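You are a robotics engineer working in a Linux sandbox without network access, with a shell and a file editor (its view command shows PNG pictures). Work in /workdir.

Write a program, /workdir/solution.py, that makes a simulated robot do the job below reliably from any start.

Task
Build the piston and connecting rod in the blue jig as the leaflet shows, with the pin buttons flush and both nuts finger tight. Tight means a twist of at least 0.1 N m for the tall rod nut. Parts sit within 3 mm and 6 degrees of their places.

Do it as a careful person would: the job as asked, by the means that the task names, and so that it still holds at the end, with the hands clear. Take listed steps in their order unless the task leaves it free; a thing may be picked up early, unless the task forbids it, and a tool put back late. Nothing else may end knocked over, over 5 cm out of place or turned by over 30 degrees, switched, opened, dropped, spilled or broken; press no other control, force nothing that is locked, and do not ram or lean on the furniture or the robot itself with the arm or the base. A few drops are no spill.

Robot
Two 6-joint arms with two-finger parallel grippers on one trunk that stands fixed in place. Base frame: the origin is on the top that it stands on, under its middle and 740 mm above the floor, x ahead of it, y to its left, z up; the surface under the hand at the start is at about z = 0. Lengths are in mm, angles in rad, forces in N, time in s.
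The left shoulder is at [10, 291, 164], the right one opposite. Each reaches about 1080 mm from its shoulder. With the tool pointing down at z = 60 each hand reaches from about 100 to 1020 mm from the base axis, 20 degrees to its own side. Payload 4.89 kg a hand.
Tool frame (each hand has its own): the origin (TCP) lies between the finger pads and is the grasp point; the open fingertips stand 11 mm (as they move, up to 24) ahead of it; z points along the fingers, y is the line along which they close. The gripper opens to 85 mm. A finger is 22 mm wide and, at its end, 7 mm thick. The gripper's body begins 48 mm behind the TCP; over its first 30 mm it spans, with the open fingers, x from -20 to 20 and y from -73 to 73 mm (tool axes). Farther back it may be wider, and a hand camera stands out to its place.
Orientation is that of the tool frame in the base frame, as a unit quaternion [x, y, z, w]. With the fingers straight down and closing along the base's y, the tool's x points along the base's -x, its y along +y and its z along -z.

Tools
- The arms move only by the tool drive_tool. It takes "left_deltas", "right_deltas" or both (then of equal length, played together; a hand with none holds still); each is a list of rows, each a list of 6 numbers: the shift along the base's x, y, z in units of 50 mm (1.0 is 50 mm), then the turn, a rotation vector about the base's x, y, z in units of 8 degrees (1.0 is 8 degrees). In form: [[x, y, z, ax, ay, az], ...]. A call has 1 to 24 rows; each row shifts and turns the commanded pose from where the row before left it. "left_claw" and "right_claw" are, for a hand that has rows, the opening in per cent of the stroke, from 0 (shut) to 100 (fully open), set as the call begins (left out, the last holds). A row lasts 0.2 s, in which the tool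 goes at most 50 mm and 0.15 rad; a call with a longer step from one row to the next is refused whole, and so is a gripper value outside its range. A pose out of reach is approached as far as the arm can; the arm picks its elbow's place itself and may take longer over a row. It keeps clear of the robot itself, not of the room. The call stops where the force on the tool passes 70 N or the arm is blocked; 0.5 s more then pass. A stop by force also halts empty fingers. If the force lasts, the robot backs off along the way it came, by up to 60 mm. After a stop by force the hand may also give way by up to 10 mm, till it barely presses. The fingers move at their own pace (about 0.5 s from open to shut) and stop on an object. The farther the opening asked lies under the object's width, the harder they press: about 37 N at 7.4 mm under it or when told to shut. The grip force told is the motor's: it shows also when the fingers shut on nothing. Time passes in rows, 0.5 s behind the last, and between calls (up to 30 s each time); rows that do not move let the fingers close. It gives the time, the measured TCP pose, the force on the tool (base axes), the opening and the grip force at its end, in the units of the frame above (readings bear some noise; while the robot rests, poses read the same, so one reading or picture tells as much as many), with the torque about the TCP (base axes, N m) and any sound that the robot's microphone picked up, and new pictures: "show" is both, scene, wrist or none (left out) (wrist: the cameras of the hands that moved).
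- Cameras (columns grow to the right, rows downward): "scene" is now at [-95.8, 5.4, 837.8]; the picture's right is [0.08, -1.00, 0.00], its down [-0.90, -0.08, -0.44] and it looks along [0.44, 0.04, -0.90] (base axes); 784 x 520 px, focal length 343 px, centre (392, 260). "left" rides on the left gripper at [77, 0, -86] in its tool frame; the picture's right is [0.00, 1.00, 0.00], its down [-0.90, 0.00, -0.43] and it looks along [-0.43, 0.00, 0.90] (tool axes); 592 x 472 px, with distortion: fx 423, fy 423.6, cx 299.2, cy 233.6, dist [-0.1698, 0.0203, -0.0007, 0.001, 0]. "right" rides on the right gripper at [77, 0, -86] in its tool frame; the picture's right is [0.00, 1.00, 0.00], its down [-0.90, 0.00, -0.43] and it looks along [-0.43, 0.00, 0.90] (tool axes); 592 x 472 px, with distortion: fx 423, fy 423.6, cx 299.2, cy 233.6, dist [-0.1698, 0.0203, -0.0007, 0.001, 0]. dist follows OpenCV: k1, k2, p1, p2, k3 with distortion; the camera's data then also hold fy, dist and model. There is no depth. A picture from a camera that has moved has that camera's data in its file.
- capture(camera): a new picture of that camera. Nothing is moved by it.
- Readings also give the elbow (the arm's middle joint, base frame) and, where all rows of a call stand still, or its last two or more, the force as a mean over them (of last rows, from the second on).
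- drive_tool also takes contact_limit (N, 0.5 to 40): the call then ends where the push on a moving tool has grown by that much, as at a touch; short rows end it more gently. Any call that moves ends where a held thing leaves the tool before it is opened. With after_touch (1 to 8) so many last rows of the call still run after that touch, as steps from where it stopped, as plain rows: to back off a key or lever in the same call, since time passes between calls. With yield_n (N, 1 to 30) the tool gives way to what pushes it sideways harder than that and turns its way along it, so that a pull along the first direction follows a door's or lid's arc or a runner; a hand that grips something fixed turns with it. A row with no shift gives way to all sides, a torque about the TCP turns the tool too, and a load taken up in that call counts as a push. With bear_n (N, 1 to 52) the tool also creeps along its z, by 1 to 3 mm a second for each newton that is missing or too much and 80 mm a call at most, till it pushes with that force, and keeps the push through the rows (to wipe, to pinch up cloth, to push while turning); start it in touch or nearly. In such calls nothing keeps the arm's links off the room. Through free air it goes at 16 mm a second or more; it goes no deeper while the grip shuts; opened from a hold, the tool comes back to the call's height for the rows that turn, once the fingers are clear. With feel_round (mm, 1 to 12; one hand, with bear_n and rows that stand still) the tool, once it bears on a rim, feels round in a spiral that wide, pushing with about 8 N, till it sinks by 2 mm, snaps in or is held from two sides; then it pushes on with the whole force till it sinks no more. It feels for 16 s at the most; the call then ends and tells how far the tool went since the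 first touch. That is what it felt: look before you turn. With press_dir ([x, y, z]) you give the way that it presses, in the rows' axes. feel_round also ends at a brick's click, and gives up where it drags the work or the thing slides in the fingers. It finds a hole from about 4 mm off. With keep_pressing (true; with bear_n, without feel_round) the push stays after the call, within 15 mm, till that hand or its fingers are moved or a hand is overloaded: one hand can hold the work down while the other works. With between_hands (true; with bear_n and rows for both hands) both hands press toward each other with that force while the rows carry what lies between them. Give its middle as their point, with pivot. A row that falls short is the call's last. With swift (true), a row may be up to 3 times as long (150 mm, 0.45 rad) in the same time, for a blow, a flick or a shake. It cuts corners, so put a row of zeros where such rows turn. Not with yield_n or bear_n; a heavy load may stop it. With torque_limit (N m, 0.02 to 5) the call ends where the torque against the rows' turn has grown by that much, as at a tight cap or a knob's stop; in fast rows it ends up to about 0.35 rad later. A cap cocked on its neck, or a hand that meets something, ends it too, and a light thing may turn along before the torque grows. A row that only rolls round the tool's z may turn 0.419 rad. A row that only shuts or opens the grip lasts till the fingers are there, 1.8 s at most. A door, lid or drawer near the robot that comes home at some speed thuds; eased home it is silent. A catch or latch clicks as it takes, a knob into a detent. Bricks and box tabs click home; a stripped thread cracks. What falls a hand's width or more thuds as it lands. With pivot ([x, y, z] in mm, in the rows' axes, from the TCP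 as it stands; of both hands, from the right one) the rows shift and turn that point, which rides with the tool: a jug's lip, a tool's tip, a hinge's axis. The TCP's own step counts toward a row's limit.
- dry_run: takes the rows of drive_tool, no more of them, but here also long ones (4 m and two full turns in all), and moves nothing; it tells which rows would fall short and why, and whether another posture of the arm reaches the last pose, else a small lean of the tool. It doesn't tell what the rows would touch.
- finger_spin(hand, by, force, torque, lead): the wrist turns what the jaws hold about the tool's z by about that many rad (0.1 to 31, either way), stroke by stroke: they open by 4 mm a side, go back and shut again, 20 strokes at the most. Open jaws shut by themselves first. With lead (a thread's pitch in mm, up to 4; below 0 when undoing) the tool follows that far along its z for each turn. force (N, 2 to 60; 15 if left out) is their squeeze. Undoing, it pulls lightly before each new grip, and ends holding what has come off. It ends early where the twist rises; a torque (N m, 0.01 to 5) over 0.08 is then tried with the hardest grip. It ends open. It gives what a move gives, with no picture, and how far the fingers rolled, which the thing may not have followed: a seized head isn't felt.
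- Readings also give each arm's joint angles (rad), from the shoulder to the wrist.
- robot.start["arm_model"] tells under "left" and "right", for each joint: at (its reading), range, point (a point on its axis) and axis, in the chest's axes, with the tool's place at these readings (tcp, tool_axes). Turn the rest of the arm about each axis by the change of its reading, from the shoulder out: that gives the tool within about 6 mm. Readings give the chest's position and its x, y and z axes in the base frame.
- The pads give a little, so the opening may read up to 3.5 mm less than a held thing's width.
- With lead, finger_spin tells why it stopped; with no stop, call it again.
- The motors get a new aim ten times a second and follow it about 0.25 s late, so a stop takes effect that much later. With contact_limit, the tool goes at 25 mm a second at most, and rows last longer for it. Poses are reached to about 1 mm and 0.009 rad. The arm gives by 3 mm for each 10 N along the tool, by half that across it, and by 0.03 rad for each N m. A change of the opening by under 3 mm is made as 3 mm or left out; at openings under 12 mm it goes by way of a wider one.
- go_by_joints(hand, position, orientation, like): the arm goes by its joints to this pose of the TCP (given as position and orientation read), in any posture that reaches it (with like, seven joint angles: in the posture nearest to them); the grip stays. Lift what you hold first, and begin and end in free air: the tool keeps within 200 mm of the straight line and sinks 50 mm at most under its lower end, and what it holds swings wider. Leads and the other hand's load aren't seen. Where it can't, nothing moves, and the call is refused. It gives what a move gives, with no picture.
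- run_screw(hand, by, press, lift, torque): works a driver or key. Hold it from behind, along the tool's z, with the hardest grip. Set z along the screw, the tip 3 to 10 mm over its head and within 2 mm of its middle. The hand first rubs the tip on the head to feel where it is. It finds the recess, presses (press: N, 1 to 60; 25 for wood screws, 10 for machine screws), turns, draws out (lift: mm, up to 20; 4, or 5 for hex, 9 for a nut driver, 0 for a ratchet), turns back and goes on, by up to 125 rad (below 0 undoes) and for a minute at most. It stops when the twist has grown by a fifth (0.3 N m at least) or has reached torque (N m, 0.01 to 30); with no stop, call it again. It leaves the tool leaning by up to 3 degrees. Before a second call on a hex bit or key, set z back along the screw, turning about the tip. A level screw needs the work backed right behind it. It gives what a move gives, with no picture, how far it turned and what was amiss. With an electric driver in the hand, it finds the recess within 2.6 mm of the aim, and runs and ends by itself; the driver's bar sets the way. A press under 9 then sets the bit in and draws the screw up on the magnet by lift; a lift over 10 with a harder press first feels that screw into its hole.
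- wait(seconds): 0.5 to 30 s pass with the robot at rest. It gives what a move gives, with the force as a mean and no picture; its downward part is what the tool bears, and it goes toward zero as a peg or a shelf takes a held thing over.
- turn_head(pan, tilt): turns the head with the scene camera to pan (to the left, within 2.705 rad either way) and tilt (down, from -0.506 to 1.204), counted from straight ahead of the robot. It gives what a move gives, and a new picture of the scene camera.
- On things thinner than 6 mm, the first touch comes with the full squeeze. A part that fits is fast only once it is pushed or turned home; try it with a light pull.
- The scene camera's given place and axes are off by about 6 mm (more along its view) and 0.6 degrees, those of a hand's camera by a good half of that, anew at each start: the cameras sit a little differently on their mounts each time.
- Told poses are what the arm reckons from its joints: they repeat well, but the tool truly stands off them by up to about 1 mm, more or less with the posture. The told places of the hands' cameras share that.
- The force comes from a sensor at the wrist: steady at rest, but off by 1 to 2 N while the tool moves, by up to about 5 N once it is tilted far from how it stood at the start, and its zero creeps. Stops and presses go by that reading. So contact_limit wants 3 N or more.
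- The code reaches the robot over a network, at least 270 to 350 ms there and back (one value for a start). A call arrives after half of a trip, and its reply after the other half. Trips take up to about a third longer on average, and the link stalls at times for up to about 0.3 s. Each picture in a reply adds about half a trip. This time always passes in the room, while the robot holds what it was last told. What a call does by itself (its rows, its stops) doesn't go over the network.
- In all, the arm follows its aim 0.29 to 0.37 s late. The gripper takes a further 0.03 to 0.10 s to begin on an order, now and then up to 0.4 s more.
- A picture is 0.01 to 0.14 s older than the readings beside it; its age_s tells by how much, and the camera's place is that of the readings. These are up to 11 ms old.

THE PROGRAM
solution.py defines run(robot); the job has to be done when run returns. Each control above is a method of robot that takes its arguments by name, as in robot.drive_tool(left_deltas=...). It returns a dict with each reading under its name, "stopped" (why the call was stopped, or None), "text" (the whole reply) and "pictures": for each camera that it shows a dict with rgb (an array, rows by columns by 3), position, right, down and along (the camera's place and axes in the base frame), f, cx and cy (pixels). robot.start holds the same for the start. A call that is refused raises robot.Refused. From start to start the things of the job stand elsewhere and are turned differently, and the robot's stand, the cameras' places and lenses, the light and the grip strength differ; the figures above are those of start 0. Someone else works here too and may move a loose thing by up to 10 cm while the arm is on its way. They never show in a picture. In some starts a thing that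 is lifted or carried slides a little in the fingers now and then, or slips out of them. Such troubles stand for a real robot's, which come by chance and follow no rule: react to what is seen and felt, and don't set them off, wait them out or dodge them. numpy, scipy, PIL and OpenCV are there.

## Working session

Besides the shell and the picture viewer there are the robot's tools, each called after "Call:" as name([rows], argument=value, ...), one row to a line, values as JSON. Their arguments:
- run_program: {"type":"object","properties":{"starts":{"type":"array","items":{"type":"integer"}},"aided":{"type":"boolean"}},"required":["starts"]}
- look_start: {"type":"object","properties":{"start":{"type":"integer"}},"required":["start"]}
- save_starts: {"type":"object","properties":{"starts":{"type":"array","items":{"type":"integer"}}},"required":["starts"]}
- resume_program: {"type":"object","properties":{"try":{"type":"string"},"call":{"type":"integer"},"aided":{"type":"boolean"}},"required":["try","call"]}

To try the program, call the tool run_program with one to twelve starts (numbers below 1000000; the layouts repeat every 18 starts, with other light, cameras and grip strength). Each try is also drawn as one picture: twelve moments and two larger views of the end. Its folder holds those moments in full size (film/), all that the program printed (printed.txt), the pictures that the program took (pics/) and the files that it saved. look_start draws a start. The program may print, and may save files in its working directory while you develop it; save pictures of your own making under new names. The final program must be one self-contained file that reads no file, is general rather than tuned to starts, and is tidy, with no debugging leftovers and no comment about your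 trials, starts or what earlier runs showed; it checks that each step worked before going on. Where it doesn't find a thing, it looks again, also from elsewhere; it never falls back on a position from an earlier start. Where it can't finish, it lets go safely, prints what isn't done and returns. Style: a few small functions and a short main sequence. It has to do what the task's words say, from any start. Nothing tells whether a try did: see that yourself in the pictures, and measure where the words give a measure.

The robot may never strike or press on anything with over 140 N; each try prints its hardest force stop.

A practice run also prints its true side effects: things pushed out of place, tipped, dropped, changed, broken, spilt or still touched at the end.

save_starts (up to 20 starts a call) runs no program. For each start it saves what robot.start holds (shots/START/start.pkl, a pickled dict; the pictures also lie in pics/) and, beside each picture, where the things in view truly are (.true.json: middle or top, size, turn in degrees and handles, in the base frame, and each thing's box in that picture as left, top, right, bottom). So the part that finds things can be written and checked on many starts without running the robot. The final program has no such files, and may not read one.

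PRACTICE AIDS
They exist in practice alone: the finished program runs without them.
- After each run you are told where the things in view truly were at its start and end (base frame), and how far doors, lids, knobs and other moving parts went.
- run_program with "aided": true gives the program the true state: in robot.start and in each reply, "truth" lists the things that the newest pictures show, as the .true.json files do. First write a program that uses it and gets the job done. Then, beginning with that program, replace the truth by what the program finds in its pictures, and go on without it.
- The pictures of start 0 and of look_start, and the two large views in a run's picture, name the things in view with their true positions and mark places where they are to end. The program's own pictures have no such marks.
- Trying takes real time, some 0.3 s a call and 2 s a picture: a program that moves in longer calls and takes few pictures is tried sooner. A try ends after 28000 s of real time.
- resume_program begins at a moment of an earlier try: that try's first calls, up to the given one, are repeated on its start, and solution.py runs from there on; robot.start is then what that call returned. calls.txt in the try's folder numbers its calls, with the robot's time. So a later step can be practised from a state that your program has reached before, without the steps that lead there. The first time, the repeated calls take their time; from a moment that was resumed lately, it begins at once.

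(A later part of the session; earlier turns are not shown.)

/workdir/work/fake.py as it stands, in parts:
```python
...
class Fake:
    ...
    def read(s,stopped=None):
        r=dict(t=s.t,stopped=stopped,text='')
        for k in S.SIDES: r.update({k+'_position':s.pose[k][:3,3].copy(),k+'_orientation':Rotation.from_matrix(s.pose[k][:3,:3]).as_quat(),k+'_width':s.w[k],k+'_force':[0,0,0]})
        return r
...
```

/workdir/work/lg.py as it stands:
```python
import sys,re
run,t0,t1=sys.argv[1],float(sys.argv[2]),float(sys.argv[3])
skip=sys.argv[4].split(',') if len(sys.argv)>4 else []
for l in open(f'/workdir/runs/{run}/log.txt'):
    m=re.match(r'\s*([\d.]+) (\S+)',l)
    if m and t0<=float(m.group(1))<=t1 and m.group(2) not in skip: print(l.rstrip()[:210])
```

```bash
cd /workdir && python work/lg.py 032_start72 250 520 confirm,sighted; echo ......; python work/lg.py 032_start72 740 900 confirm,sighted,spin
```

```text
 260.1 press -1 5.50 [-14.7 -15.1 13.5 | -115.2 115.2 22.4] -1.71 (-1.8 2.5 -0.80) False BORE pis 1.4 pin 0.4
 262.5 ===== pin buttons cpu 71.37 MB 107 282 03:57
 272.0 take first button left [-6.7 -12.6 16.2 | -111.4 105.7 -7.3] 28 8.50 (29.3 15.0)
 272.0 pic 25 left
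 282.2 pic 26 left TRUE-belief (-0.54 0.66 -1.1) tilt 93 yaw -170.00
 282.2 draw out 16.51 [-0.6 -0.4 0.6 | 0.0 0.0 -0.2] (-1.1 -1.4 -1.2)
 298.2 take second button right [-0.0 -12.6 17.6 | -119.3 119.3 15.7] 28 8.50 (19.0 15.0)
 298.2 pic 27 right fbutton(272 32 63 t89)
 310.6 pic 28 right TRUE-belief (-0.11 -0.53 -0.70) tilt 91 yaw 168.00
 310.6 draw out 17.78 [-0.0 0.2 -0.1 | 0.0 0.0 -0.1] (0.00 0.00 0.10)
 315.1 pic 29 right TRUE-belief (-0.31 0.12 -1.0) tilt 87 yaw -138.00
 315.1 in hand second button (0.02 0.30 0.23 -1.0 0.00 -0.09) -> (0.05 0.00 0.14) 0.49
 322.3 feed second button (0.00 0.00 0.00) -2.50 (0.30 -1.0 -0.60) BORE pis -0.6 pin -6.6 but -51.6 but 22.4
 322.3 pic 30 left TRUE-belief (0.18 0.77 -0.56) tilt 89 yaw -178.00
 322.3 in hand first button (-0.02 -0.08 0.33 -0.06 -0.01 -0.09) -> (-0.05 -0.00 0.40) 0.67
 328.4 feed first button (0.00 0.00 0.00) 0.55 (-1.6 0.00 -1.1) BORE pis 0.4 pin -5.6 but -23.6 but 24.4
 335.5 pic 31 left piston 0 t0 on pin -6 t4 button -25 t96 button 53 t91 sbutton(269 -73 64 t91)
 335.5 brass 2.16
 345.3 press -1 5.50 [-14.7 -15.1 13.5 | -115.2 115.2 22.4] 7.09 (-0.90 -0.80 -1.2) True BORE pis 1.4 pin 0.4 but -18.6 but 53.4
 347.4 press -1 5.50 [-14.7 -15.1 13.5 | -115.2 115.2 22.4] -2.31 (-1.0 4.6 0.50) False BORE pis 1.4 pin 7.4 but -11.6 but 53.4
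 347.4 pic 32 right TRUE-belief (-0.35 -1.1 -0.42) tilt 91 yaw 170.00
 347.4 in hand second button (-0.03 0.06 0.11 1.5 0.00 0.12) -> (-0.06 0.00 0.56) 0.50
 355.8 feed second button (0.00 0.00 0.00) -1.41 (-0.10 -1.2 0.30) BORE pis 1.4 pin 6.4 but -12.6 but 24.4
 363.5 pic 33 right piston 1 t0 on pin 6 t1 button -13 t90 button 25 t96
 363.5 brass 2.17
 381.5 press -1 0 [-0.0 -19.0 17.6 | -115.2 115.2 22.4] -2.12 (-1.1 5.5 0.10) False BORE pis 1.4 pin 6.4 but -12.6 but 25.4
 393.2 press 1 0 [-0.0 -21.2 14.8 | -110.4 110.4 29.6] 1.84 (0.20 -1.0 -0.30) True BORE pis 1.4 pin 2.4 but -15.6 but 21.4
 396.8 centred BORE pis 1.4 pin 1.4 but -16.6 but 20.4
 400.4 pic 34 left piston 1 t0 on pin 1 t5 button -17 t90 button 20 t90
 400.4 brass 3.02
 402.1 pic 35 right piston 1 t0 on pin 1 t5 button -17 t90 button 20 t90
 402.1 brass 2.97
 402.1 ===== lower shell cpu 80.81 MB 112 282 04:01
 419.3 take lower shell right [10.3 0.0 5.1 | 0.0 180.0 0.0] 39.20 24.32 (0.00 0.00)
 419.3 pic 36 right piston 1 t0 on pin 1 t5 button -17 t90
 431.5 pic 37 right TRUE-belief (-1.1 -0.27 -1.7) tilt 1 yaw -91.00
 431.5 in hand lower shell (-0.53 0.07 -1.1 -0.18 -0.35 -0.49) -> (-0.05 0.16 -2.0) 0.53
 440.9 feed lower shell (0.00 0.00 0.00) -2.03 (-0.20 0.20 -0.10) BORE pis 1.4 pin 1.4 but -16.6
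 444.9 pic 38 right lshell(271 -21 139 t2)
 444.9 inspect lower shell [-0.2 -0.6 0.1 | -0.2 0.8 -0.2] 0.54 0.58
 444.9 ===== gauge cpu 87.67 MB 113 282 04:02
 452.2 take gauge right [0.0 -0.0 19.0 | -0.0 -180.0 -0.0] 40 0 (0.00 0.00)
 452.2 pic 39 right piston 1 t0 on pin 1 t6 button -17 t90
 466.4 pic 40 right TRUE-belief (-0.67 -1.2 -1.7) tilt 1 yaw -90.00
 466.4 in hand gauge (-0.38 0.09 -0.59 -0.22 -0.11 -0.05) -> (-0.03 0.09 -1.1) 0.76
 475.6 feed gauge (0.00 0.00 0.00) -0.75 (-0.80 -0.10 -1.5) BORE pis 1.4 pin 1.4 but -16.6
 479.3 pic 41 right ggauge(272 -22 150 t1)
 479.3 inspect gauge [-0.0 -0.4 0.0 | 0.5 -0.0 0.1] 0.61 0.39
 479.3 ===== upper shell cpu 90.89 MB 114 282 04:03
 490.4 take upper shell right [-0.0 0.0 -41.9 | 0.0 0.0 -0.0] 39.20 20.40 (0.00 0.00)
 490.4 pic 42 right piston 1 t0 on pin 1 t6 button -17 t90
 502.9 pic 43 right TRUE-belief (-1.3 -1.1 -1.4) tilt 180 yaw -90.00
 502.9 in hand upper shell (0.13 -0.01 0.11 -0.12 1.5 0.12) -> (-0.01 -0.04 -0.17) 0.64
 509.1 feed upper shell (0.00 0.00 0.00) -0.11 (-0.20 0.10 0.50) BORE pis 1.4 pin 1.4 but -16.6
 513.0 pic 44 right ushell(272 -21 163 t180)
 513.0 inspect upper shell [0.4 0.3 -0.6 | -1.0 -0.3 -0.2] 0.53 0.41
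 513.0 ===== cap cpu 96.15 MB 114 282 04:04
 519.8 take cap right [12.0 -0.0 48.8 | -0.0 -165.0 -0.0] 34 25 (15.0 15.0)
 519.8 pic 45 right
......
 741.3 pic 56 right
 741.3 nut height [0.0 -0.2 0.9 | 0.1 -0.0 14.9] 0.78
 741.3 ===== pressing the shaken buttons back cpu 111.73 MB 118 282 04:11
 757.3 press -1 0 [-0.0 -19.0 17.6 | -115.2 115.2 22.4] -1.62 (-0.50 2.2 -0.30) False BORE pis 1.4 pin -0.6
 767.9 press 1 0 [-0.0 -21.2 14.8 | -110.4 110.4 29.6] -1.26 (-0.20 -1.5 -0.60) False BORE pis 1.4 pin -0.6
 771.5 centred BORE pis 0.4 pin -0.6
 775.2 pic 57 left piston 0 t0 on pin -1 t7 button -114 t74
 775.2 brass 0.94
 786.4 pic 58 left
 786.4 brass 0.95
 786.4 SETBACK the first button is not in its place
 790.1 pic 59 left fbutton(294 94 6 t74)
 790.1 locate first button [207.3 33.6 19.1 | -12.3 13.0 -92.6] 0.43
 794.9 pic 60 left fbutton(294 94 6 t74)
 801.7 pic 61 left fbutton(294 94 6 t74)
 801.7 closely first button [209.7 40.2 19.1 | -7.1 19.5 -138.7] 0.27
 801.7 tumbled [206.1 30.5 13.0 | -69.2 -65.3 -67.2] 0.45
 801.7 brass 0.96
 801.7 brass 0.94
 801.7 evidence 0.07 False
 801.7 locate first button [302.6 96.3 8.1 | -11.4 -14.4 102.4] 0.51
 814.5 pic 62 left fbutton(294 94 6 t74)
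 821.1 pic 63 left fbutton(294 94 6 t74)
 821.1 closely first button [302.0 96.4 8.5 | -11.4 -16.9 105.1] 0.51
 821.1 tumbled [302.0 96.5 9.2 | -35.7 1.6 98.9] 0.58
 821.1 brass 1.53
 821.1 evidence 0.60 True
 835.5 take first button left [-0.0 -14.8 15.7 | -114.9 114.9 22.9] 28 8.50 (5.0 22.5)
 835.5 pic 64 left
 861.9 press 1 5.50 [14.7 -15.1 13.5 | -115.2 115.2 22.4] -2.10 (-0.20 -0.40 -1.1) False BORE pis -0.6 pin -4.6 but -49.6
 861.9 pic 65 left TRUE-belief (-0.13 -0.87 -0.37) tilt 91 yaw 178.00
 861.9 in hand first button (-0.00 -0.91 0.72 -1.3 0.00 -0.01) -> (-0.00 -0.01 1.6) 0.61
 870.3 feed first button (0.00 0.00 0.00) -2.02 (-1.4 0.70 -0.90) BORE pis 0.4 pin -3.6 but -21.6
 878.0 pic 66 left piston 0 t0 on pin -4 t11 button -24 t98
 878.0 brass 2.35
 892.7 press -1 0 [-0.0 -19.0 17.6 | -115.2 115.2 22.4] -1.42 (-0.70 2.4 -0.50) False BORE pis 1.4 pin 2.4 but -16.6
```

```bash
cd /workdir && cat > work/bore.py <<'EOF'
import sys,re
run=sys.argv[1]; t0=float(sys.argv[2]); t1=float(sys.argv[3]); last=None
for l in open(f'/workdir/runs/{run}/moves.txt'):
    t=float(l.split()[0]); b=l.split('BORE')[1].strip() if 'BORE' in l else ''
    if t0<=t<=t1 and b!=last: print(l[:60],'|',b)
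    last=b
EOF
python work/bore.py 032_start72 396 760; python work/lg.py 032_start72 513 742 confirm,sighted,locate,closely,evidence | cut -c1-170
```

```text
 396.8 right n1 [272.4 -68.1 77.1 | -110.4 110.5 29.4] miss  | pis 1.4 pin 1.4 but -16.6 but 20.4
 421.2 right n1 [378.4 -219.7 89.7 | 0.5 -179.9 0.4] miss (- | pis 1.4 pin 1.4 but -16.6
 539.3 right n15 [284.2 -19.0 199.3 | -0.5 -164.8 -0.0] miss | pis 1.4 pin 1.4 but -17.6
 590.9 right n1 [407.7 -171.7 144.1 | -87.8 151.9 4.0] miss  | pis 1.4 pin 1.4 but -17.6 but 20.4
 594.9 right n1 [405.6 -188.5 80.9 | 143.2 -109.1 0.0] miss  | pis 1.4 pin 1.4 but -17.6
 609.3 right n1 [238.3 -22.4 225.4 | 46.6 -172.4 0.4] miss ( | pis 1.4 pin 1.4 but -17.6 but 20.4
 620.8 right n1 [238.4 -21.3 247.2 | 45.7 -172.6 1.1] miss ( | pis 1.4 pin 1.4 but -17.6
 627.6 right n1 [243.1 -20.5 246.5 | 173.7 -46.0 0.0] miss ( | pis 1.4 pin 1.4 but -17.6 but 20.4
 635.4 right n15 [243.6 -18.9 206.9 | -126.9 -127.2 -0.2] mi | pis -0.6 pin -0.6 but -19.6 but 19.4
 639.9 right n15 [244.0 -20.0 206.9 | -174.0 45.3 -0.0] miss | pis -0.6 pin 0.4 but -18.6 but 19.4
 643.8 right n15 [243.3 -20.2 206.0 | 126.9 127.6 0.2] miss  | pis -0.6 pin 0.4 but -19.6 but 19.4
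 647.8 right n15 [243.4 -20.1 207.0 | -173.9 46.0 -0.0] miss | pis -0.6 pin -0.6 but -19.6 but 18.4
 651.7 right n15 [243.6 -19.2 206.0 | 127.3 127.3 0.5] miss  | pis -0.6 pin -1.6 but -20.6 but 18.4
 656.0 right n15 [243.1 -20.1 206.6 | 174.1 -45.9 0.0] miss  | pis -0.6 pin -0.6 but -19.6 but 18.4
 660.1 right n15 [243.6 -19.8 205.9 | -126.6 -127.7 -0.5] mi | pis -0.6 pin -1.6 but -20.6 but 17.4
 668.2 right n15 [243.6 -19.1 205.6 | -127.1 -127.1 -0.5] mi | pis -0.6 pin -1.6 but -21.6 but 17.4
 672.5 right n15 [243.1 -20.4 206.1 | 173.9 -46.0 -0.2] miss | pis -0.6 pin -1.6 but -20.6 but 17.4
 676.4 right n15 [243.6 -19.6 205.5 | -126.4 -127.8 -0.4] mi | pis -0.6 pin -2.6 but -21.6 but 17.4
 684.2 right n15 [243.5 -20.4 205.2 | -126.9 -127.3 -0.2] mi | pis -0.6 pin -2.6 but -23.6 but 16.4
 688.2 right n15 [243.3 -20.3 205.7 | -173.9 45.9 -0.4] miss | pis -0.6 pin -1.6 but -23.6 but 17.4
 692.1 right n15 [243.7 -19.2 205.3 | -126.8 -127.5 -0.0] mi | pis -0.6 pin -3.6 but 16.4
 696.0 right n15 [243.3 -20.4 206.5 | 174.0 -45.9 -0.4] miss | pis 0.4 pin -2.6 but 16.4
 699.9 right n15 [243.6 -19.3 205.9 | -127.0 -127.4 -0.5] mi | pis -0.6 pin -3.6 but 16.4
 704.3 right n15 [244.1 -20.4 206.2 | 173.9 -46.3 0.0] miss  | pis -0.6 pin -2.6 but 16.4
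 725.0 right n8 [242.8 -21.0 206.8 | 47.1 -173.5 -0.0] miss  | pis -0.6 pin -1.6 but 17.4
 738.6 right n3 [243.1 -20.3 205.8 | -46.7 173.6 0.0] miss ( | pis -0.6 pin -0.6 but 17.4
 746.8 right n16 [509.6 -441.4 522.0 | 31.0 177.3 -0.4] miss | pis -0.6 pin -0.6
 757.3 left n19 [272.3 24.3 80.4 | 115.2 115.4 -21.9] miss ( | pis 1.4 pin -0.6
 513.0 pic 44 right ushell(272 -21 163 t180)
 513.0 inspect upper shell [0.4 0.3 -0.6 | -1.0 -0.3 -0.2] 0.53 0.41
 513.0 ===== cap cpu 96.15 MB 114 282 04:04
 519.8 take cap right [12.0 -0.0 48.8 | -0.0 -165.0 -0.0] 34 25 (15.0 15.0)
 519.8 pic 45 right
 533.4 pic 46 right TRUE-belief (0.15 -0.89 -0.10) tilt 0 yaw -90.00
 533.4 in hand cap (0.21 -0.01 0.45 -0.10 -0.12 0.01) -> (0.05 -0.04 1.1) 0.69
 539.3 feed cap (0.00 0.00 0.00) 0.65 (-0.50 0.90 -0.30) BORE pis 1.4 pin 1.4 but -17.6
 543.8 pic 47 right ccap(272 -21 169 t0)
 543.8 inspect cap [-0.3 0.1 0.4 | 1.1 0.7 -0.0] 0.64 0.50
 543.8 ===== first nut cpu 98.97 MB 114 282 04:04
 552.3 take first nut right [-3.5 6.1 32.0 | 90.0 155.9 -0.0] 27 17.50 (0.00 0.00)
 552.3 pic 48 right
 567.9 SOUND ['thud']
 569.5 DROPPED first nut [396.8 -178.7 260.1 | 22.1 178.4 0.4]
 569.5 SETBACK dropped on purpose
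 574.8 pic 49 right fnut(404 -182 20 t0)
 578.7 pic 50 right fnut(404 -182 20 t0)
 583.9 pic 51 right fnut(404 -182 20 t0)
 593.3 take first nut right [-3.5 -6.1 28.5 | -90.0 155.9 0.0] 27 7.00 (0.00 0.00)
 593.3 pic 52 right
 607.1 pic 53 right TRUE-belief (-0.25 -1.2 -1.7) tilt 0 yaw -60.00
 607.1 in hand first nut (0.05 -0.01 -0.25 0.69 -1.2 -0.02) -> (0.02 -0.03 0.07) 0.77
 613.8 feed first nut (0.00 0.00 0.00) 0.50 (-0.30 0.50 -0.70) BORE pis 1.4 pin 1.4 but -17.6 but 20.4
 617.7 pic 54 right fnut(243 -20 186 t0)
 617.7 inspect first nut [0.2 0.2 0.2 | 0.7 -0.2 0.1] 0.84 0.81
 625.3 pic 55 right
 625.3 nut height [0.1 0.3 8.0 | -0.1 0.1 34.2] 0.72
 707.2 spin [-0.6 1.1 0.3 | -0.0 0.0 60.1] 1 84]; fingers rolled: 1.047; strokes: 1
 715.9 spin [-0.5 1.3 0.9 | -0.1 -0.3 60.1] 1 84]; fingers rolled: 1.047; strokes: 1
 725.0 spin [0.3 1.5 -0.8 | -0.2 0.2 18.4] 2 84]; fingers rolled: 0.157; strokes: 2; stopped: the twist at the wrist rose to the torque asked for
 741.3 pic 56 right
 741.3 nut height [0.0 -0.2 0.9 | 0.1 -0.0 14.9] 0.78
 741.3 ===== pressing the shaken buttons back cpu 111.73 MB 118 282 04:11
```

```bash
cd /workdir && for s in 77 78 79 84 86 87 89 74; do echo "== $s"; grep -E "press -1 0|press 1 0|centred|=====.*(nut|press)" runs/032_start$s/log.txt | sed -E 's/\[[^]]*\]//; s/cpu.*//' | cut -c1-130; done
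```

```text
== 77
 610.8 press -1 0  -1.07 (0.80 5.8 1.7) False BORE pis 0.8 pin 5.8 but -13.2 but 25.8
 621.5 press 1 0  3.63 (-2.2 -1.6 0.30) True BORE pis -0.2 pin 1.8 but -17.2 but 19.8
 625.1 centred BORE pis -0.2 pin -0.2 but -18.2 but 18.8
1134.0 ===== first nut 
1306.8 ===== pressing the shaken buttons back 
1320.0 press -1 0  -0.67 (1.1 2.1 0.20) True BORE pis 0.8 pin 1.8 but 20.8
1338.5 press 1 0  3.03 (-2.6 -0.70 -0.20) True BORE pis -0.2 pin 0.8 but 19.8
1341.9 centred BORE pis -0.2 pin -0.2 but 17.8
1347.4 ===== second nut 
1498.4 ===== pressing the buttons flush 
1516.2 press -1 0  -0.77 (1.3 4.6 1.4) False BORE pis 0.8 pin 1.8 but -17.2
1530.0 press 1 0  3.63 (-2.8 -0.30 -0.40) True BORE pis -0.2 pin 0.8 but -17.2
1533.5 centred BORE pis -0.2 pin -0.2 but -18.2
== 78
 488.6 press -1 0  -1.04 (-0.40 3.4 -0.30) True BORE pis 1.2 pin 6.2 but -12.8 but 25.2
 500.2 press 1 0  0.93 (0.50 -1.0 1.8) True BORE pis 0.2 pin 1.2 but -17.8 but 19.2
 504.3 centred BORE pis 0.2 pin -0.8 but -18.8 but 18.2
 810.7 ===== first nut 
1000.3 ===== pressing the shaken buttons back 
1018.5 press -1 0  -1.14 (0.60 6.1 -0.10) False BORE pis 1.2 pin 2.2
1029.7 press 1 0  1.83 (-0.80 -1.8 2.4) True BORE pis 0.2 pin 1.2
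1033.6 centred BORE pis 0.2 pin 0.2
1039.6 ===== second nut 
1261.8 ===== pressing the buttons flush 
1281.8 press -1 0  -1.54 (-1.7 4.5 -0.20) False BORE pis 1.2 pin 3.2 but -15.8 but 25.2
1293.2 press 1 0  2.13 (-0.20 -1.9 2.1) True BORE pis 0.2 pin 2.2 but -16.8 but 20.2
1297.3 centred BORE pis 0.2 pin 0.2 but -17.8 but 19.2
== 79
 494.6 press -1 0  -1.17 (0.70 3.5 0.50) False BORE pis 0.6 pin 6.6 but -12.4 but 26.6
 505.4 press 1 0  4.63 (-0.70 -0.40 0.50) True BORE pis 0.6 pin 2.6 but -16.4 but 20.6
 509.3 centred BORE pis 0.6 pin 1.6 but -17.4 but 19.6
1038.6 ===== first nut 
1184.2 ===== pressing the shaken buttons back 
1201.7 press -1 0  -0.87 (0.00 1.4 -0.10) True BORE pis 0.6 pin 2.6 but 21.6
1214.1 press 1 0  2.53 (-0.30 -1.0 0.40) True BORE pis -0.4 pin 0.6 but 19.6
1217.7 centred BORE pis -0.4 pin -0.4 but 17.6
1223.4 ===== second nut 
== 84
 543.7 press -1 0  -1.95 (-2.0 -0.40 0.20) True BORE pis 1.8 pin 3.8 but -14.2 but 24.8
 554.8 press 1 0  2.43 (-0.50 -1.5 0.20) True BORE pis 1.8 pin 1.8 but -17.2 but 20.8
 558.8 centred BORE pis 1.8 pin -0.2 but -18.2 but 18.8
 837.4 ===== first nut 
1015.6 ===== pressing the shaken buttons back 
1029.2 press -1 0  -1.75 (-1.6 -0.20 0.90) False BORE pis 1.8 pin 2.8
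1040.9 press 1 0  -0.67 (0.40 -6.2 1.3) False BORE pis 0.8 pin 2.8
1045.0 centred BORE pis -0.2 pin 1.8
1246.8 press -1 0  -2.15 (-2.8 4.3 2.2) False BORE pis 1.8 pin 7.8 but -10.2 but 27.8
1262.1 press 1 0  3.53 (-0.50 -1.6 0.30) True BORE pis 1.8 pin 2.8 but -16.2 but 20.8
1266.1 centred BORE pis 1.8 pin 1.8 but -17.2 but 19.8
1272.4 ===== second nut 
1636.7 ===== pressing the buttons flush 
1650.5 press -1 0  -1.95 (-2.6 -0.80 0.60) False BORE pis 1.8 pin 2.8 but 21.8
1662.0 press 1 0  2.23 (-0.30 -2.0 1.2) True BORE pis 0.8 pin 1.8 but 19.8
1666.1 centred BORE pis 0.8 pin 0.8 but 18.8
== 86
 421.4 press -1 0  -0.23 (0.20 2.6 0.00) True BORE pis -0.0 pin 6.0 but -12.0 but 26.0
 433.8 press 1 0  2.36 (-0.10 -1.9 -0.90) True BORE pis -1.0 pin -0.0 but -18.0 but 19.0
 437.4 centred BORE pis -1.0 pin -1.0 but -20.0 but 18.0
 725.9 ===== first nut 
 925.3 ===== pressing the shaken buttons back 
 938.9 press -1 0  -0.23 (0.30 2.8 -0.40) True BORE pis -0.0 pin 2.0
 954.6 press 1 0  2.36 (-0.80 -0.90 -0.70) True BORE pis -0.0 pin -0.0
 958.2 centred BORE pis -0.0 pin -1.0
 964.3 ===== second nut 
1151.1 ===== pressing the buttons flush 
1168.5 press -1 0  -0.33 (0.50 5.8 0.50) False BORE pis -0.0 pin 2.0 but -17.0
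1179.5 press 1 0  3.06 (0.50 -0.80 0.10) True BORE pis -0.0 pin 1.0 but -18.0
1183.3 centred BORE pis -0.0 pin -0.0 but -19.0
== 87
 577.5 press -1 0  -1.74 (2.2 2.9 0.20) False BORE pis 1.4 pin 6.4 but -12.6 but 27.4
 588.6 press 1 0  0.67 (0.00 -1.0 -0.90) True BORE pis 0.4 pin 1.4 but -17.6 but 19.4
 592.2 centred BORE pis 0.4 pin 0.4 but -18.6 but 18.4
 920.4 ===== first nut 
1118.0 ===== pressing the shaken buttons back 
1137.7 press -1 0  -2.14 (1.3 3.0 0.90) False BORE pis 1.4 pin 3.4
1148.7 press 1 0  1.67 (-0.10 -1.1 -0.70) True BORE pis 0.4 pin 2.4
1152.4 centred BORE pis 0.4 pin 0.4
1157.9 ===== second nut 
1710.4 ===== pressing the buttons flush 
1723.5 press -1 0  -1.54 (2.2 3.8 0.70) False BORE pis 1.4 pin 2.4 but 21.4
1734.5 press 1 0  0.67 (-0.10 -2.4 -0.90) True BORE pis 0.4 pin 1.4 but 19.4
1738.2 centred BORE pis 0.4 pin -0.6 but 18.4
== 89
 619.9 press -1 0  -1.79 (-0.60 2.0 -1.5) False BORE pis 1.7 pin -1.3 but 25.7
 631.2 press 1 0  -0.95 (0.30 -3.4 -3.8) False BORE pis 0.7 pin -2.3 but 16.7
 635.1 centred BORE pis -0.3 pin -3.3 but 16.7
 769.8 press -1 0  -2.29 (0.20 5.5 -0.50) False BORE pis 1.7 pin 3.7 but 21.7 but -15.3
 782.2 press 1 0  3.05 (-0.50 0.00 -3.3) True BORE pis 0.7 pin 2.7 but 21.7 but -16.3
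 786.3 centred BORE pis 0.7 pin 0.7 but 19.7 but -17.3
1964.1 ===== first nut 
== 74
 953.4 press -1 0  -1.44 (0.40 -3.7 -0.60) True BORE pis 1.4 pin 7.4 but -11.6 but 26.4
 964.2 press 1 0  1.67 (-1.0 1.3 0.90) True BORE pis 0.4 pin 1.4 but -16.6 but 20.4
 967.9 centred BORE pis 0.4 pin 0.4 but -18.6 but 19.4
1260.5 ===== first nut 
```

```bash
cd /workdir && cat > work/drift.py <<'EOF'
import sys,re,glob,numpy as np
from scipy.spatial.transform import Rotation as R
for d in sorted(glob.glob('/workdir/runs/032_*')+glob.glob('/workdir/runs/02[67]_*')):
    try: L=open(d+'/moves.txt').read().splitlines()
    except: continue
    runs=[]; last=-99
    for l in L:
        if 'torque_limit' in l:
            t=float(l.split()[0])
            if t-last>12: runs.append([])
            last=t; runs[-1].append(l)
    for r in runs:
        if len(r)<4: continue
        v=[float(x) for x in re.search(r'\[([^]]*)\]',r[0]).group(1).replace('|','').split()]
        y=R.from_rotvec(np.radians(v[3:])).as_matrix()[:,1]
        end=np.degrees(np.arctan2(y[0],y[1]))
        P=np.array([[float(x) for x in re.search(r'\[([^]]*)\]',l).group(1).replace('|','').split()][:2] for l in r])
        F=np.array([[float(x) for x in re.search(r'F \(([^)]*)\)',l).group(1).split()] for l in r])
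        b=lambda l:l.split('BORE')[1] if 'BORE' in l else ''
        print(d[-11:],r[0].split()[0],r[0].split()[1][0],'n',len(r),'start closing from y %4.0f'%((end-240+90)%180-90),'F',F.mean(0).round(1),b(r[0]),'->',b(r[-1]))
EOF
python work/drift.py
```

```text
026_start47 663.4 r n 9 start closing from y   30 F [-0.1 -2.2  0.3]  pis 0.5 pin 0.5 but -18.5 ->  pis 0.5 pin -0.5 but -19.5
026_start47 821.7 r n 7 start closing from y   30 F [-0.3 -3.2  0.5]  pis 0.5 pin 0.5 but -19.5 ->  pis 0.5 pin -0.5 but -19.5
026_start50 775.9 r n 9 start closing from y   30 F [-0.3 -4.3  1.5]  pis 1.0 pin -0.0 but -19.0 ->  pis -0.0 pin -1.0 but -21.0
026_start50 934.6 r n 8 start closing from y   30 F [ 0.  -3.1  1.2]  pis -0.0 pin -2.0 but -21.0 ->  pis -0.0 pin -1.0 but -21.0
026_start51 677.9 r n 9 start closing from y   30 F [ 2.5 -2.1  1.9]  pis -0.4 pin -0.4 but -19.4 ->  pis -0.4 pin 0.6 but -18.4
026_start51 1020.3 r n 9 start closing from y   30 F [ 3.4 -0.2  0.9]  pis -0.4 pin 0.6 but -18.4 but 19.6 ->  pis -0.4 pin 0.6 but -18.4 but 19.6
027_start56 768.4 l n 8 start closing from y  -90 F [ 0.9 -2.8  1. ]  pis -0.4 pin -0.4 but -19.4 ->  pis -0.4 pin -0.4 but -19.4
027_start56 982.5 l n 9 start closing from y  -90 F [ 1.6 -1.5  1.9]  pis -0.4 pin 0.6 but -18.4 ->  pis -0.4 pin 0.6 but -18.4
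027_start57 1019.6 r n 8 start closing from y   30 F [-0.5 -0.1  0.5]  pis 0.4 pin -2.6 but -23.6 ->  pis 0.4 pin -4.6 but -25.6
027_start57 1234.5 r n 9 start closing from y   30 F [-0.2 -0.4  0.5]  pis 0.4 pin -2.6 but -21.6 ->  pis 0.4 pin -2.6 but -21.6
027_start71 650.0 r n 9 start closing from y   30 F [-1.2 -0.7  0.8]  pis -1.1 pin -2.1 but -21.1 ->  pis -1.1 pin -3.1 but -22.1
032_start72 635.4 r n 9 start closing from y   30 F [ 0.8  4.3 -0.3]  pis -0.6 pin -0.6 but -19.6 but 19.4 ->  pis -0.6 pin -3.6 but 16.4
032_start72 972.5 r n 7 start closing from y   30 F [ 0.2  2.4 -0.5]  pis -0.6 pin 0.4 but -18.6 ->  pis -0.6 pin 0.4 but -19.6
032_start74 1339.2 l n 8 start closing from y   90 F [-0.4 -0.3  0.4]  pis 0.4 pin 0.4 but -18.6 ->  pis 0.4 pin 0.4 but -19.6
032_start77 1191.7 l n 8 start closing from y  -30 F [0.2 0.5 0.9]  pis -1.2 pin -0.2 but 18.8 ->  pis -1.2 pin -0.2 but 18.8
032_start77 1411.0 r n 9 start closing from y   30 F [-1.1 -3.5  0.2]  pis -0.2 pin -0.2 but -19.2 ->  pis -0.2 pin -0.2 but -19.2
032_start78 879.1 r n 8 start closing from y   30 F [0.4 1.5 1.5]  pis 0.2 pin -0.8 ->  pis 0.2 pin -0.8
032_start78 1102.5 r n 7 start closing from y   30 F [3.  0.7 1.4]  pis -0.8 pin 0.2 but -19.8 ->  pis -0.8 pin 3.2 but -18.8
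032_start79 1093.6 r n 9 start closing from y   30 F [ 1.1 -1.7  0.1]  pis -0.4 pin 1.6 but 19.6 ->  pis -0.4 pin 1.6 but 20.6
032_start84 895.1 l n 8 start closing from y   90 F [-0.8 -3.2  0.6]  pis 0.8 pin 0.8 ->  pis 0.8 pin 2.8
032_start84 1515.5 l n 8 start closing from y  -90 F [-0.8 -2.   1.5]  pis 0.8 pin 0.8 but 20.8 ->  pis 0.8 pin 1.8 but 20.8
032_start86 806.5 l n 8 start closing from y  -90 F [1.6 1.6 0.5]  pis -1.0 pin -1.0 but 18.0 ->  pis -1.0 pin -1.0 but 18.0
032_start86 1060.3 r n 9 start closing from y   30 F [ 2.7 -1.4  2.3]  pis -0.0 pin -1.0 but -20.0 ->  pis -0.0 pin -2.0 but -20.0
032_start87 992.5 r n 8 start closing from y   30 F [0.4 0.1 0.7]  pis -0.6 pin -0.6 ->  pis -0.6 pin -0.6
032_start87 1622.5 l n 9 start closing from y  -90 F [-0.6 -2.3  1.3]  pis 0.4 pin 1.4 but 19.4 ->  pis 0.4 pin 1.4 but 20.4
```

```bash
cd /workdir && python work/bore.py 032_start84 558 1030; python work/lg.py 032_start84 558 1070 confirm,sighted,locate,closely,evidence,spin | grep -E "pic|feed|take|=====" | cut -c1-150
```

```text
 558.8 right n1 [221.2 -116.0 80.6 | -115.2 115.4 22.3] miss | pis 1.8 pin -0.2 but -18.2 but 18.8
 585.1 right n8 [296.5 -311.3 49.7 | 2.2 180.0 0.2] miss (0. | pis 1.8 pin -0.2 but -18.2
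 603.6 right n21 [232.1 -69.3 156.7 | 0.5 179.7 0.5] miss (0 | pis 0.8 pin -0.2 but -18.2
 719.0 right n14 [362.7 -174.0 188.0 | 87.9 152.0 -4.2] miss | pis 0.8 pin -0.2 but -18.2 but 18.8
 724.7 right n18 [363.0 -190.3 188.0 | -87.9 152.0 4.0] miss | pis 0.8 pin -0.2 but -18.2
 738.6 left n20 [-39.5 859.0 521.5 | 155.8 -90.2 -0.2] miss  | pis 0.8 pin -0.2 but -18.2 but 18.8
 744.7 right n1 [387.9 -184.1 56.8 | -6.2 -149.9 -2.2] miss  | pis 0.8 pin -0.2 but -18.2
 795.9 left n10 [378.0 263.7 195.6 | 87.9 152.6 -3.5] miss ( | pis 0.8 pin -0.2
 829.2 left n1 [221.3 -68.8 215.3 | -126.2 -126.6 -2.1] miss | pis 0.8 pin -0.2 but -18.2
 833.2 left n15 [221.9 -69.8 169.6 | -126.0 -126.2 -2.9] mis | pis 0.8 pin -0.2 but -19.2
 886.6 left n1 [192.8 -68.4 246.9 | 127.1 -127.5 0.2] miss ( | pis 0.8 pin -0.2
 895.1 left n15 [192.6 -69.5 206.0 | 173.5 46.5 -0.2] miss ( | pis 0.8 pin 0.8
 899.4 left n15 [192.5 -69.1 206.2 | 127.0 -127.2 -0.0] miss | pis 0.8 pin -0.2
 903.7 left n15 [192.8 -69.1 205.5 | 173.5 46.9 -0.4] miss ( | pis 0.8 pin 0.8
 920.5 left n15 [192.4 -69.1 205.6 | 173.7 46.2 -0.2] miss ( | pis 0.8 pin 1.8
 937.2 left n15 [192.5 -69.9 205.9 | 173.6 46.4 -0.2] miss ( | pis 0.8 pin 2.8
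 970.4 left n8 [193.2 -67.7 206.1 | -46.9 173.5 -0.4] miss ( | pis 0.8 pin 3.8
1012.8 left n2 [192.5 -68.6 206.0 | -46.4 173.6 0.2] miss (- | pis 0.8 pin 2.8
1029.2 left n19 [221.4 -25.5 80.2 | 115.2 115.4 -21.7] miss  | pis 1.8 pin 2.8
 562.8 pic 41 left piston 2 t0 on pin -0 t8 button -18 t90 button 19 t90
 564.9 pic 42 right piston 2 t0 on pin -0 t8 button -18 t90 button 19 t90
 564.9 ===== lower shell cpu 99.52 MB 113 824 04:06
 581.4 take lower shell right [10.3 0.0 5.1 | 0.0 180.0 0.0] 39.20 24.32 (0.00 0.00)
 581.4 pic 43 right piston 2 t0 on pin -0 t8 button -18 t90
 595.6 pic 44 right TRUE-belief (-0.45 -0.04 -2.4) tilt 1 yaw -90.00
 603.6 feed lower shell (0.00 0.00 0.00) -2.28 (0.10 0.40 1.1) BORE pis 0.8 pin -0.2 but -18.2
 607.8 pic 45 right lshell(222 -69 139 t0)
 607.8 ===== gauge cpu 103.95 MB 113 824 04:07
 616.5 take gauge right [0.0 -0.0 19.0 | -0.0 -180.0 -0.0] 40 0 (0.00 0.00)
 616.5 pic 46 right piston 1 t0 on pin -0 t7 button -18 t90
 629.0 pic 47 right TRUE-belief (-0.55 -0.29 -1.9) tilt 0 yaw -90.00
 636.6 feed gauge (0.00 0.00 0.00) -4.13 (-0.60 0.60 -1.6) BORE pis 0.8 pin -0.2 but -18.2
 640.8 pic 48 right ggauge(222 -69 150 t0)
 640.8 ===== upper shell cpu 106.57 MB 114 824 04:07
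 651.9 take upper shell right [-0.0 0.0 -41.9 | 0.0 0.0 -0.0] 39.20 20.40 (0.00 0.00)
 651.9 pic 49 right piston 1 t0 on pin -0 t7 button -18 t90
 666.9 pic 50 right TRUE-belief (-0.21 -0.09 -0.87) tilt 180 yaw -90.00
 673.4 feed upper shell (0.00 0.00 0.00) -1.48 (-0.70 0.30 1.5) BORE pis 0.8 pin -0.2 but -18.2
 677.5 pic 51 right ushell(222 -70 162 t178)
 677.5 ===== cap cpu 110.81 MB 114 824 04:08
 685.9 take cap right [0.0 -0.0 51.3 | -0.0 -180.0 -0.0] 34 18 (1.8 0.00)
 685.9 pic 52 right
 712.6 pic 53 right ccap(369 -183 10 t90)
 719.0 pic 54 right ccap(369 -183 10 t90)
 724.7 pic 55 right ccap(369 -183 10 t90)
 742.7 take cap right [0.0 12.7 16.7 | 90.7 90.7 -52.4] 85 24 (30.0 45.0)
 742.7 pic 56 right
 759.6 pic 57 right TRUE-belief (-0.21 0.18 -1.8) tilt 15 yaw 150.00
 790.3 pic 58 left ccap(384 254 18 t0)
 795.9 pic 59 left ccap(384 254 18 t0)
 801.6 pic 60 left ccap(384 254 18 t0)
 812.5 take cap left [-0.0 -0.0 18.3 | -127.3 -127.3 -0.0] 85 0 (0.51 0.00)
 812.5 pic 61 left
 826.5 pic 62 left TRUE-belief (1.1 -1.4 -0.26) tilt 1 yaw 91.00
 833.2 feed cap (0.00 0.00 0.00) 0.31 (-0.60 0.50 0.90) BORE pis 0.8 pin -0.2 but -19.2
 837.4 pic 63 left ccap(222 -70 169 t0)
 837.4 ===== first nut cpu 132.86 MB 115 824 04:13
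 849.8 take first nut left [-3.5 -6.1 32.0 | -90.0 155.9 0.0] 27 17.50 (0.00 0.00)
 849.8 pic 64 left
 864.1 pic 65 left TRUE-belief (0.83 -0.35 -0.71) tilt 1 yaw -60.00
 872.0 feed first nut (0.00 0.00 0.00) 0.87 (0.10 -0.20 1.2) BORE pis 0.8 pin -0.2 but -19.2
 876.3 pic 66 left fnut(193 -70 186 t0)
 883.9 pic 67 left
1015.6 pic 68 left
1015.6 ===== pressing the shaken buttons back cpu 140.80 MB 118 824 04:19
1049.1 pic 69 left piston -0 t0 on pin 2 t11 button -17 t88
1051.2 pic 70 right piston -0 t0 on pin 2 t11 button -17 t88 button 125 t74
1064.1 pic 71 right
1068.6 pic 72 right sbutton(209 -194 6 t74)
```

```bash
cd /workdir && python work/lg.py 032_start87 270 580 confirm,sighted,locate,closely,evidence,tumbled | cut -c1-170; echo; python work/lg.py 032_start89 420 790 confirm,sighted,locate,closely,evidence,tumbled | cut -c1-170
```

```text
 284.1 pic 30 left TRUE-belief (0.46 0.89 -0.05) tilt 2 yaw 91.00
 284.1 in hand pin (0.06 -0.25 -0.41 -0.37 0.03 0.30) -> (0.17 -0.00 -0.03) 0.36
 293.2 feed pin (0.00 0.00 0.00) -6.03 (0.30 3.9 0.80) BORE pis 1.4 pin -15.6
 308.3 press -1 5.50 [-14.7 -15.1 13.5 | -115.2 115.2 22.4] -1.96 (1.9 4.0 0.20) False BORE pis 1.4 pin 0.4
 310.9 ===== pin buttons cpu 81.16 MB 107 284 03:58
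 320.3 take first button left [-6.7 -12.6 16.2 | -111.4 105.7 -7.3] 28 8.50 (29.3 15.0)
 320.3 pic 31 left
 332.9 pic 32 left TRUE-belief (0.38 -0.32 -0.29) tilt 94 yaw 153.00
 332.9 draw out 12.05 [-0.4 -4.8 0.5 | 0.0 0.0 2.1] (2.7 2.0 0.20)
 337.1 pic 33 left TRUE-belief (-0.13 -0.33 -0.01) tilt 94 yaw 156.00
 337.1 draw out 29.74 [-0.1 -0.2 -0.0 | 0.0 0.0 0.1] (2.7 1.7 0.50)
 353.1 take second button right [6.7 -12.6 16.2 | 117.1 -123.4 -39.8] 28 8.50 (29.3 15.0)
 353.1 pic 34 right fbutton(272 30 64 t89)
 368.1 pic 35 right TRUE-belief (-0.17 -1.3 -1.2) tilt 93 yaw 82.00
 368.1 draw out 19.29 [0.3 0.6 0.0 | -0.0 -0.0 -0.1] (-0.50 0.10 -0.40)
 373.1 pic 36 right TRUE-belief (0.42 -0.50 -1.5) tilt 90 yaw -1.00
 373.1 in hand second button (0.00 -0.04 -0.60 0.04 -0.00 0.03) -> (-0.01 -0.00 -0.62) 0.58
 381.8 feed second button (0.00 0.00 0.00) -2.66 (0.20 -0.80 -0.20) BORE pis -0.6 pin -7.6 but -49.6 but 21.4
 381.8 pic 37 left TRUE-belief (0.31 -0.89 -0.36) tilt 89 yaw -179.00
 381.8 in hand first button (0.00 -1.7 0.20 -1.0 0.00 -0.03) -> (-0.01 -0.01 1.7) 0.52
 389.3 feed first button (0.00 0.00 0.00) -2.39 (1.5 3.0 -0.20) BORE pis 0.4 pin -1.6 but -20.6 but 22.4
 396.8 pic 38 left piston 0 t0 on pin -2 t1 button -116 t74 button 51 t90 sbutton(291 96 6 t74) sbutton(270 -71 64 t90)
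 396.8 brass 0.93
 407.6 pic 39 left sbutton(527 -449 498 t75)
 407.6 brass 0.93
 407.6 SETBACK the first button is not in its place
 412.5 pic 40 left fbutton(291 96 6 t74) fbutton(526 -449 498 t75) sbutton(291 96 6 t74) sbutton(526 -449 498 t75)
 417.1 pic 41 left fbutton(291 96 6 t74) fbutton(527 -449 498 t75) sbutton(291 96 6 t74) sbutton(527 -449 498 t75)
 422.7 pic 42 left fbutton(291 96 6 t74) fbutton(526 -449 498 t75) sbutton(291 96 6 t74) sbutton(526 -449 498 t75)
 422.7 brass 1.60
 438.2 take first button left [18.0 -12.5 -7.5 | -61.1 -41.0 69.6] 28 33.50 (7.1 1.00)
 438.2 pic 43 left sbutton(526 -449 498 t75)
 454.6 pic 44 left TRUE-belief (-0.44 0.10 0.92) tilt 73 yaw -174.00
 454.6 in hand first button (-0.07 -4.5 -7.1 -0.95 0.07 0.16) -> (-0.09 -0.02 0.66) 0.45
 465.1 SETBACK the first button could not be brought to its seat
 470.7 pic 45 left fbutton(409 51 6 t74) fbutton(526 -449 498 t75) sbutton(409 51 6 t74) sbutton(526 -449 498 t75)
 475.3 pic 46 left fbutton(409 51 6 t74) fbutton(527 -449 498 t75) sbutton(409 51 6 t74) sbutton(527 -449 498 t75)
 480.8 pic 47 left fbutton(409 51 6 t74) fbutton(526 -449 498 t75) sbutton(409 51 6 t74) sbutton(526 -449 498 t75)
 480.8 brass 1.76
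 488.0 take first button left [16.2 -12.6 -6.7 | 42.7 -63.7 -86.7] 28 8.50 (1.00 15.0)
 488.0 pic 48 left sbutton(526 -449 498 t75)
 510.1 pic 49 right TRUE-belief (0.55 0.25 -1.4) tilt 90 yaw -1.00
 510.1 in hand second button (-0.02 0.06 -0.05 0.10 0.01 0.07) -> (-0.04 0.00 0.02) 0.55
 516.4 feed second button (0.00 0.00 0.00) -1.20 (0.10 -1.8 -0.10) BORE pis -0.6 pin -6.6 but -50.6 but 23.4
 516.4 pic 50 left TRUE-belief (0.25 -0.02 -1.2) tilt 91 yaw 1.00
 516.4 in hand first button (0.03 0.21 -0.54 -0.88 -0.00 0.16) -> (0.08 0.00 -0.43) 0.60
 522.7 feed first button (0.00 0.00 0.00) -0.33 (1.7 2.3 0.10) BORE pis -0.6 pin -4.6 but -23.6 but 24.4
 530.3 pic 51 left piston -1 t0 on pin -6 t22 button -25 t96 button 51 t89 sbutton(268 -71 63 t89)
 530.3 brass 2.28
 542.8 press -1 5.50 [-14.7 -15.1 13.5 | -115.2 115.2 22.4] 6.75 (2.0 2.1 0.10) True BORE pis 0.4 pin -0.6 but -19.6 but 51.4
 544.7 press -1 5.50 [-14.7 -15.1 13.5 | -115.2 115.2 22.4] -1.56 (1.9 5.5 0.70) False BORE pis 1.4 pin 6.4 but -12.6 but 51.4
 544.7 pic 52 right TRUE-belief (-0.08 -0.60 -0.77) tilt 89 yaw -3.00
 544.7 in hand second button (-0.01 0.24 -0.20 0.03 0.01 -0.02) -> (-0.01 0.00 -0.02) 0.62
 553.2 feed second button (0.00 0.00 0.00) -0.17 (0.40 -1.9 -0.10) BORE pis 0.4 pin 5.4 but -13.6 but 24.4
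 561.1 pic 53 right piston 0 t0 on pin 6 t14 button -13 t89 button 27 t100
 561.1 brass 2.01
 577.5 press -1 0 [-0.0 -19.0 17.6 | -115.2 115.2 22.4] -1.74 (2.2 2.9 0.20) False BORE pis 1.4 pin 6.4 but -12.6 but 27.4

 423.1 pic 35 left piston 1 t0 on pin -2 t22 button -127 t74 button 50 t88 sbutton(244 108 6 t74) sbutton(271 -69 63 t88)
 423.1 brass 0.92
 426.8 STOP right [351.7 -141.7 226.0 | -91.4 145.2 12.8] stopped in row 4 (right hand): the held thing left the tool; the commanded pose is now the measured one
 426.8 SOUND ['thud']
 426.8 SETBACK the right arm did not get there (stopped in row 4 (right hand): the held thing left the tool; the commanded pose is now the measured )
 439.2 pic 36 right sbutton(244 108 6 t74) sbutton(340 -101 6 t74)
 446.6 pic 37 right sbutton(244 108 6 t74) sbutton(340 -101 6 t74)
 452.5 pic 38 right sbutton(244 108 6 t74) sbutton(340 -101 6 t74)
 452.5 brass 1.31
 452.5 brass 1.19
 464.4 pic 39 right sbutton(244 108 6 t74) sbutton(340 -101 6 t74)
 470.2 pic 40 right sbutton(244 108 6 t74) sbutton(340 -101 6 t74)
 470.2 brass 1.09
 470.2 brass 1.08
 486.3 pic 41 right sbutton(244 108 6 t74) sbutton(340 -101 6 t74)
 494.0 pic 42 right sbutton(244 108 6 t74) sbutton(340 -101 6 t74)
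 494.0 brass 1.00
 494.0 brass 0.92
 502.9 pic 43 right sbutton(244 108 6 t74) sbutton(340 -101 6 t74)
 506.8 pic 44 right sbutton(244 108 6 t74) sbutton(340 -101 6 t74)
 510.7 pic 45 right sbutton(244 108 6 t74) sbutton(340 -101 6 t74)
 514.1 pic 46 right sbutton(244 108 6 t74) sbutton(340 -101 6 t74)
 514.1 fault right right hand would fall short: row 6 (row 6: the arm would meet the other arm; short by 28.0 mm and 0.0 rad; no clear posture reaches the last pose from
 529.5 pic 47 right sbutton(244 108 6 t74)
 535.2 pic 48 right sbutton(244 108 6 t74)
 535.2 brass 1.53
 546.5 take second button right [-0.0 -12.6 17.6 | -119.3 119.3 15.7] 28 8.50 (1.00 15.0)
 546.5 pic 49 right
 581.2 press -1 5.50 [-14.7 -16.4 11.9 | -110.4 110.4 29.6] -1.42 (0.30 1.1 -1.6) False BORE pis 0.7 pin 0.7 but 50.7
 581.2 pic 50 right TRUE-belief (0.27 0.65 0.63) tilt 89 yaw -179.00
 581.2 in hand second button (-0.01 1.8 1.1 0.50 -0.00 -0.05) -> (0.05 0.02 2.5) 0.62
 587.3 feed second button (0.00 0.00 0.00) 4.36 (0.30 0.60 -2.0) BORE pis 0.7 pin -2.3 but 28.7
 591.2 feed second button (0.01 0.00 1.5) -2.44 (0.30 -1.1 -2.3) BORE pis -0.3 pin -2.3 but 21.7
 599.8 pic 51 right piston -0 t0 on pin -2 t15 button 25 t96 button 82 t74
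 599.8 brass 2.06
 619.9 press -1 0 [-0.0 -21.2 14.8 | -110.4 110.4 29.6] -1.79 (-0.60 2.0 -1.5) False BORE pis 1.7 pin -1.3 but 25.7
 631.2 press 1 0 [-0.0 -21.2 14.8 | -110.4 110.4 29.6] -0.95 (0.30 -3.4 -3.8) False BORE pis 0.7 pin -2.3 but 16.7
 635.1 centred BORE pis -0.3 pin -3.3 but 16.7
 639.6 pic 52 left piston -0 t0 on pin -3 t15 button 17 t89 button 82 t74
 639.6 brass 1.23
 651.8 pic 53 left
 651.8 brass 0.92
 651.8 SETBACK the first button is not in its place
 656.0 pic 54 left fbutton(273 -36 63 t89) fbutton(340 -101 6 t74)
 660.8 pic 55 left fbutton(273 -36 63 t89) fbutton(340 -101 6 t74)
 668.3 pic 56 left fbutton(273 -36 63 t89) fbutton(340 -101 6 t74)
 668.3 brass 0.91
 668.3 brass 0.90
 681.7 pic 57 left fbutton(273 -36 63 t89) fbutton(340 -101 6 t74)
 687.4 pic 58 left fbutton(273 -36 63 t89) fbutton(340 -101 6 t74)
 687.4 brass 1.33
 687.4 brass 1.70
 702.8 take first button left [-0.0 -12.6 17.6 | -119.3 119.3 15.7] 28 8.50 (1.0 15.0)
 702.8 pic 59 left
 737.0 press 1 5.50 [14.7 -15.1 13.5 | -115.2 115.2 22.4] -0.99 (-0.10 -0.60 -2.6) True BORE pis -0.3 pin -6.3 but 12.7 but -51.3
 737.0 pic 60 left TRUE-belief (0.71 0.48 -1.6) tilt 89 yaw 0.00
 737.0 in hand first button (-0.00 0.39 -0.20 0.37 0.01 0.01) -> (-0.01 0.00 -0.59) 0.57
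 743.6 feed first button (0.00 0.00 0.00) -0.96 (-0.50 1.0 -1.8) BORE pis 0.7 pin -4.3 but 14.7 but -23.3
 751.8 pic 61 left piston 1 t0 on pin -4 t16 button 14 t90 button -24 t98
 751.8 brass 2.08
 769.8 press -1 0 [-0.0 -21.2 14.8 | -110.4 110.4 29.6] -2.29 (0.20 5.5 -0.50) False BORE pis 1.7 pin 3.7 but 21.7 but -15.3
 782.2 press 1 0 [-0.0 -21.2 14.8 | -110.4 110.4 29.6] 3.05 (-0.50 0.00 -3.3) True BORE pis 0.7 pin 2.7 but 21.7 but -16.3
 786.3 centred BORE pis 0.7 pin 0.7 but 19.7 but -17.3
```

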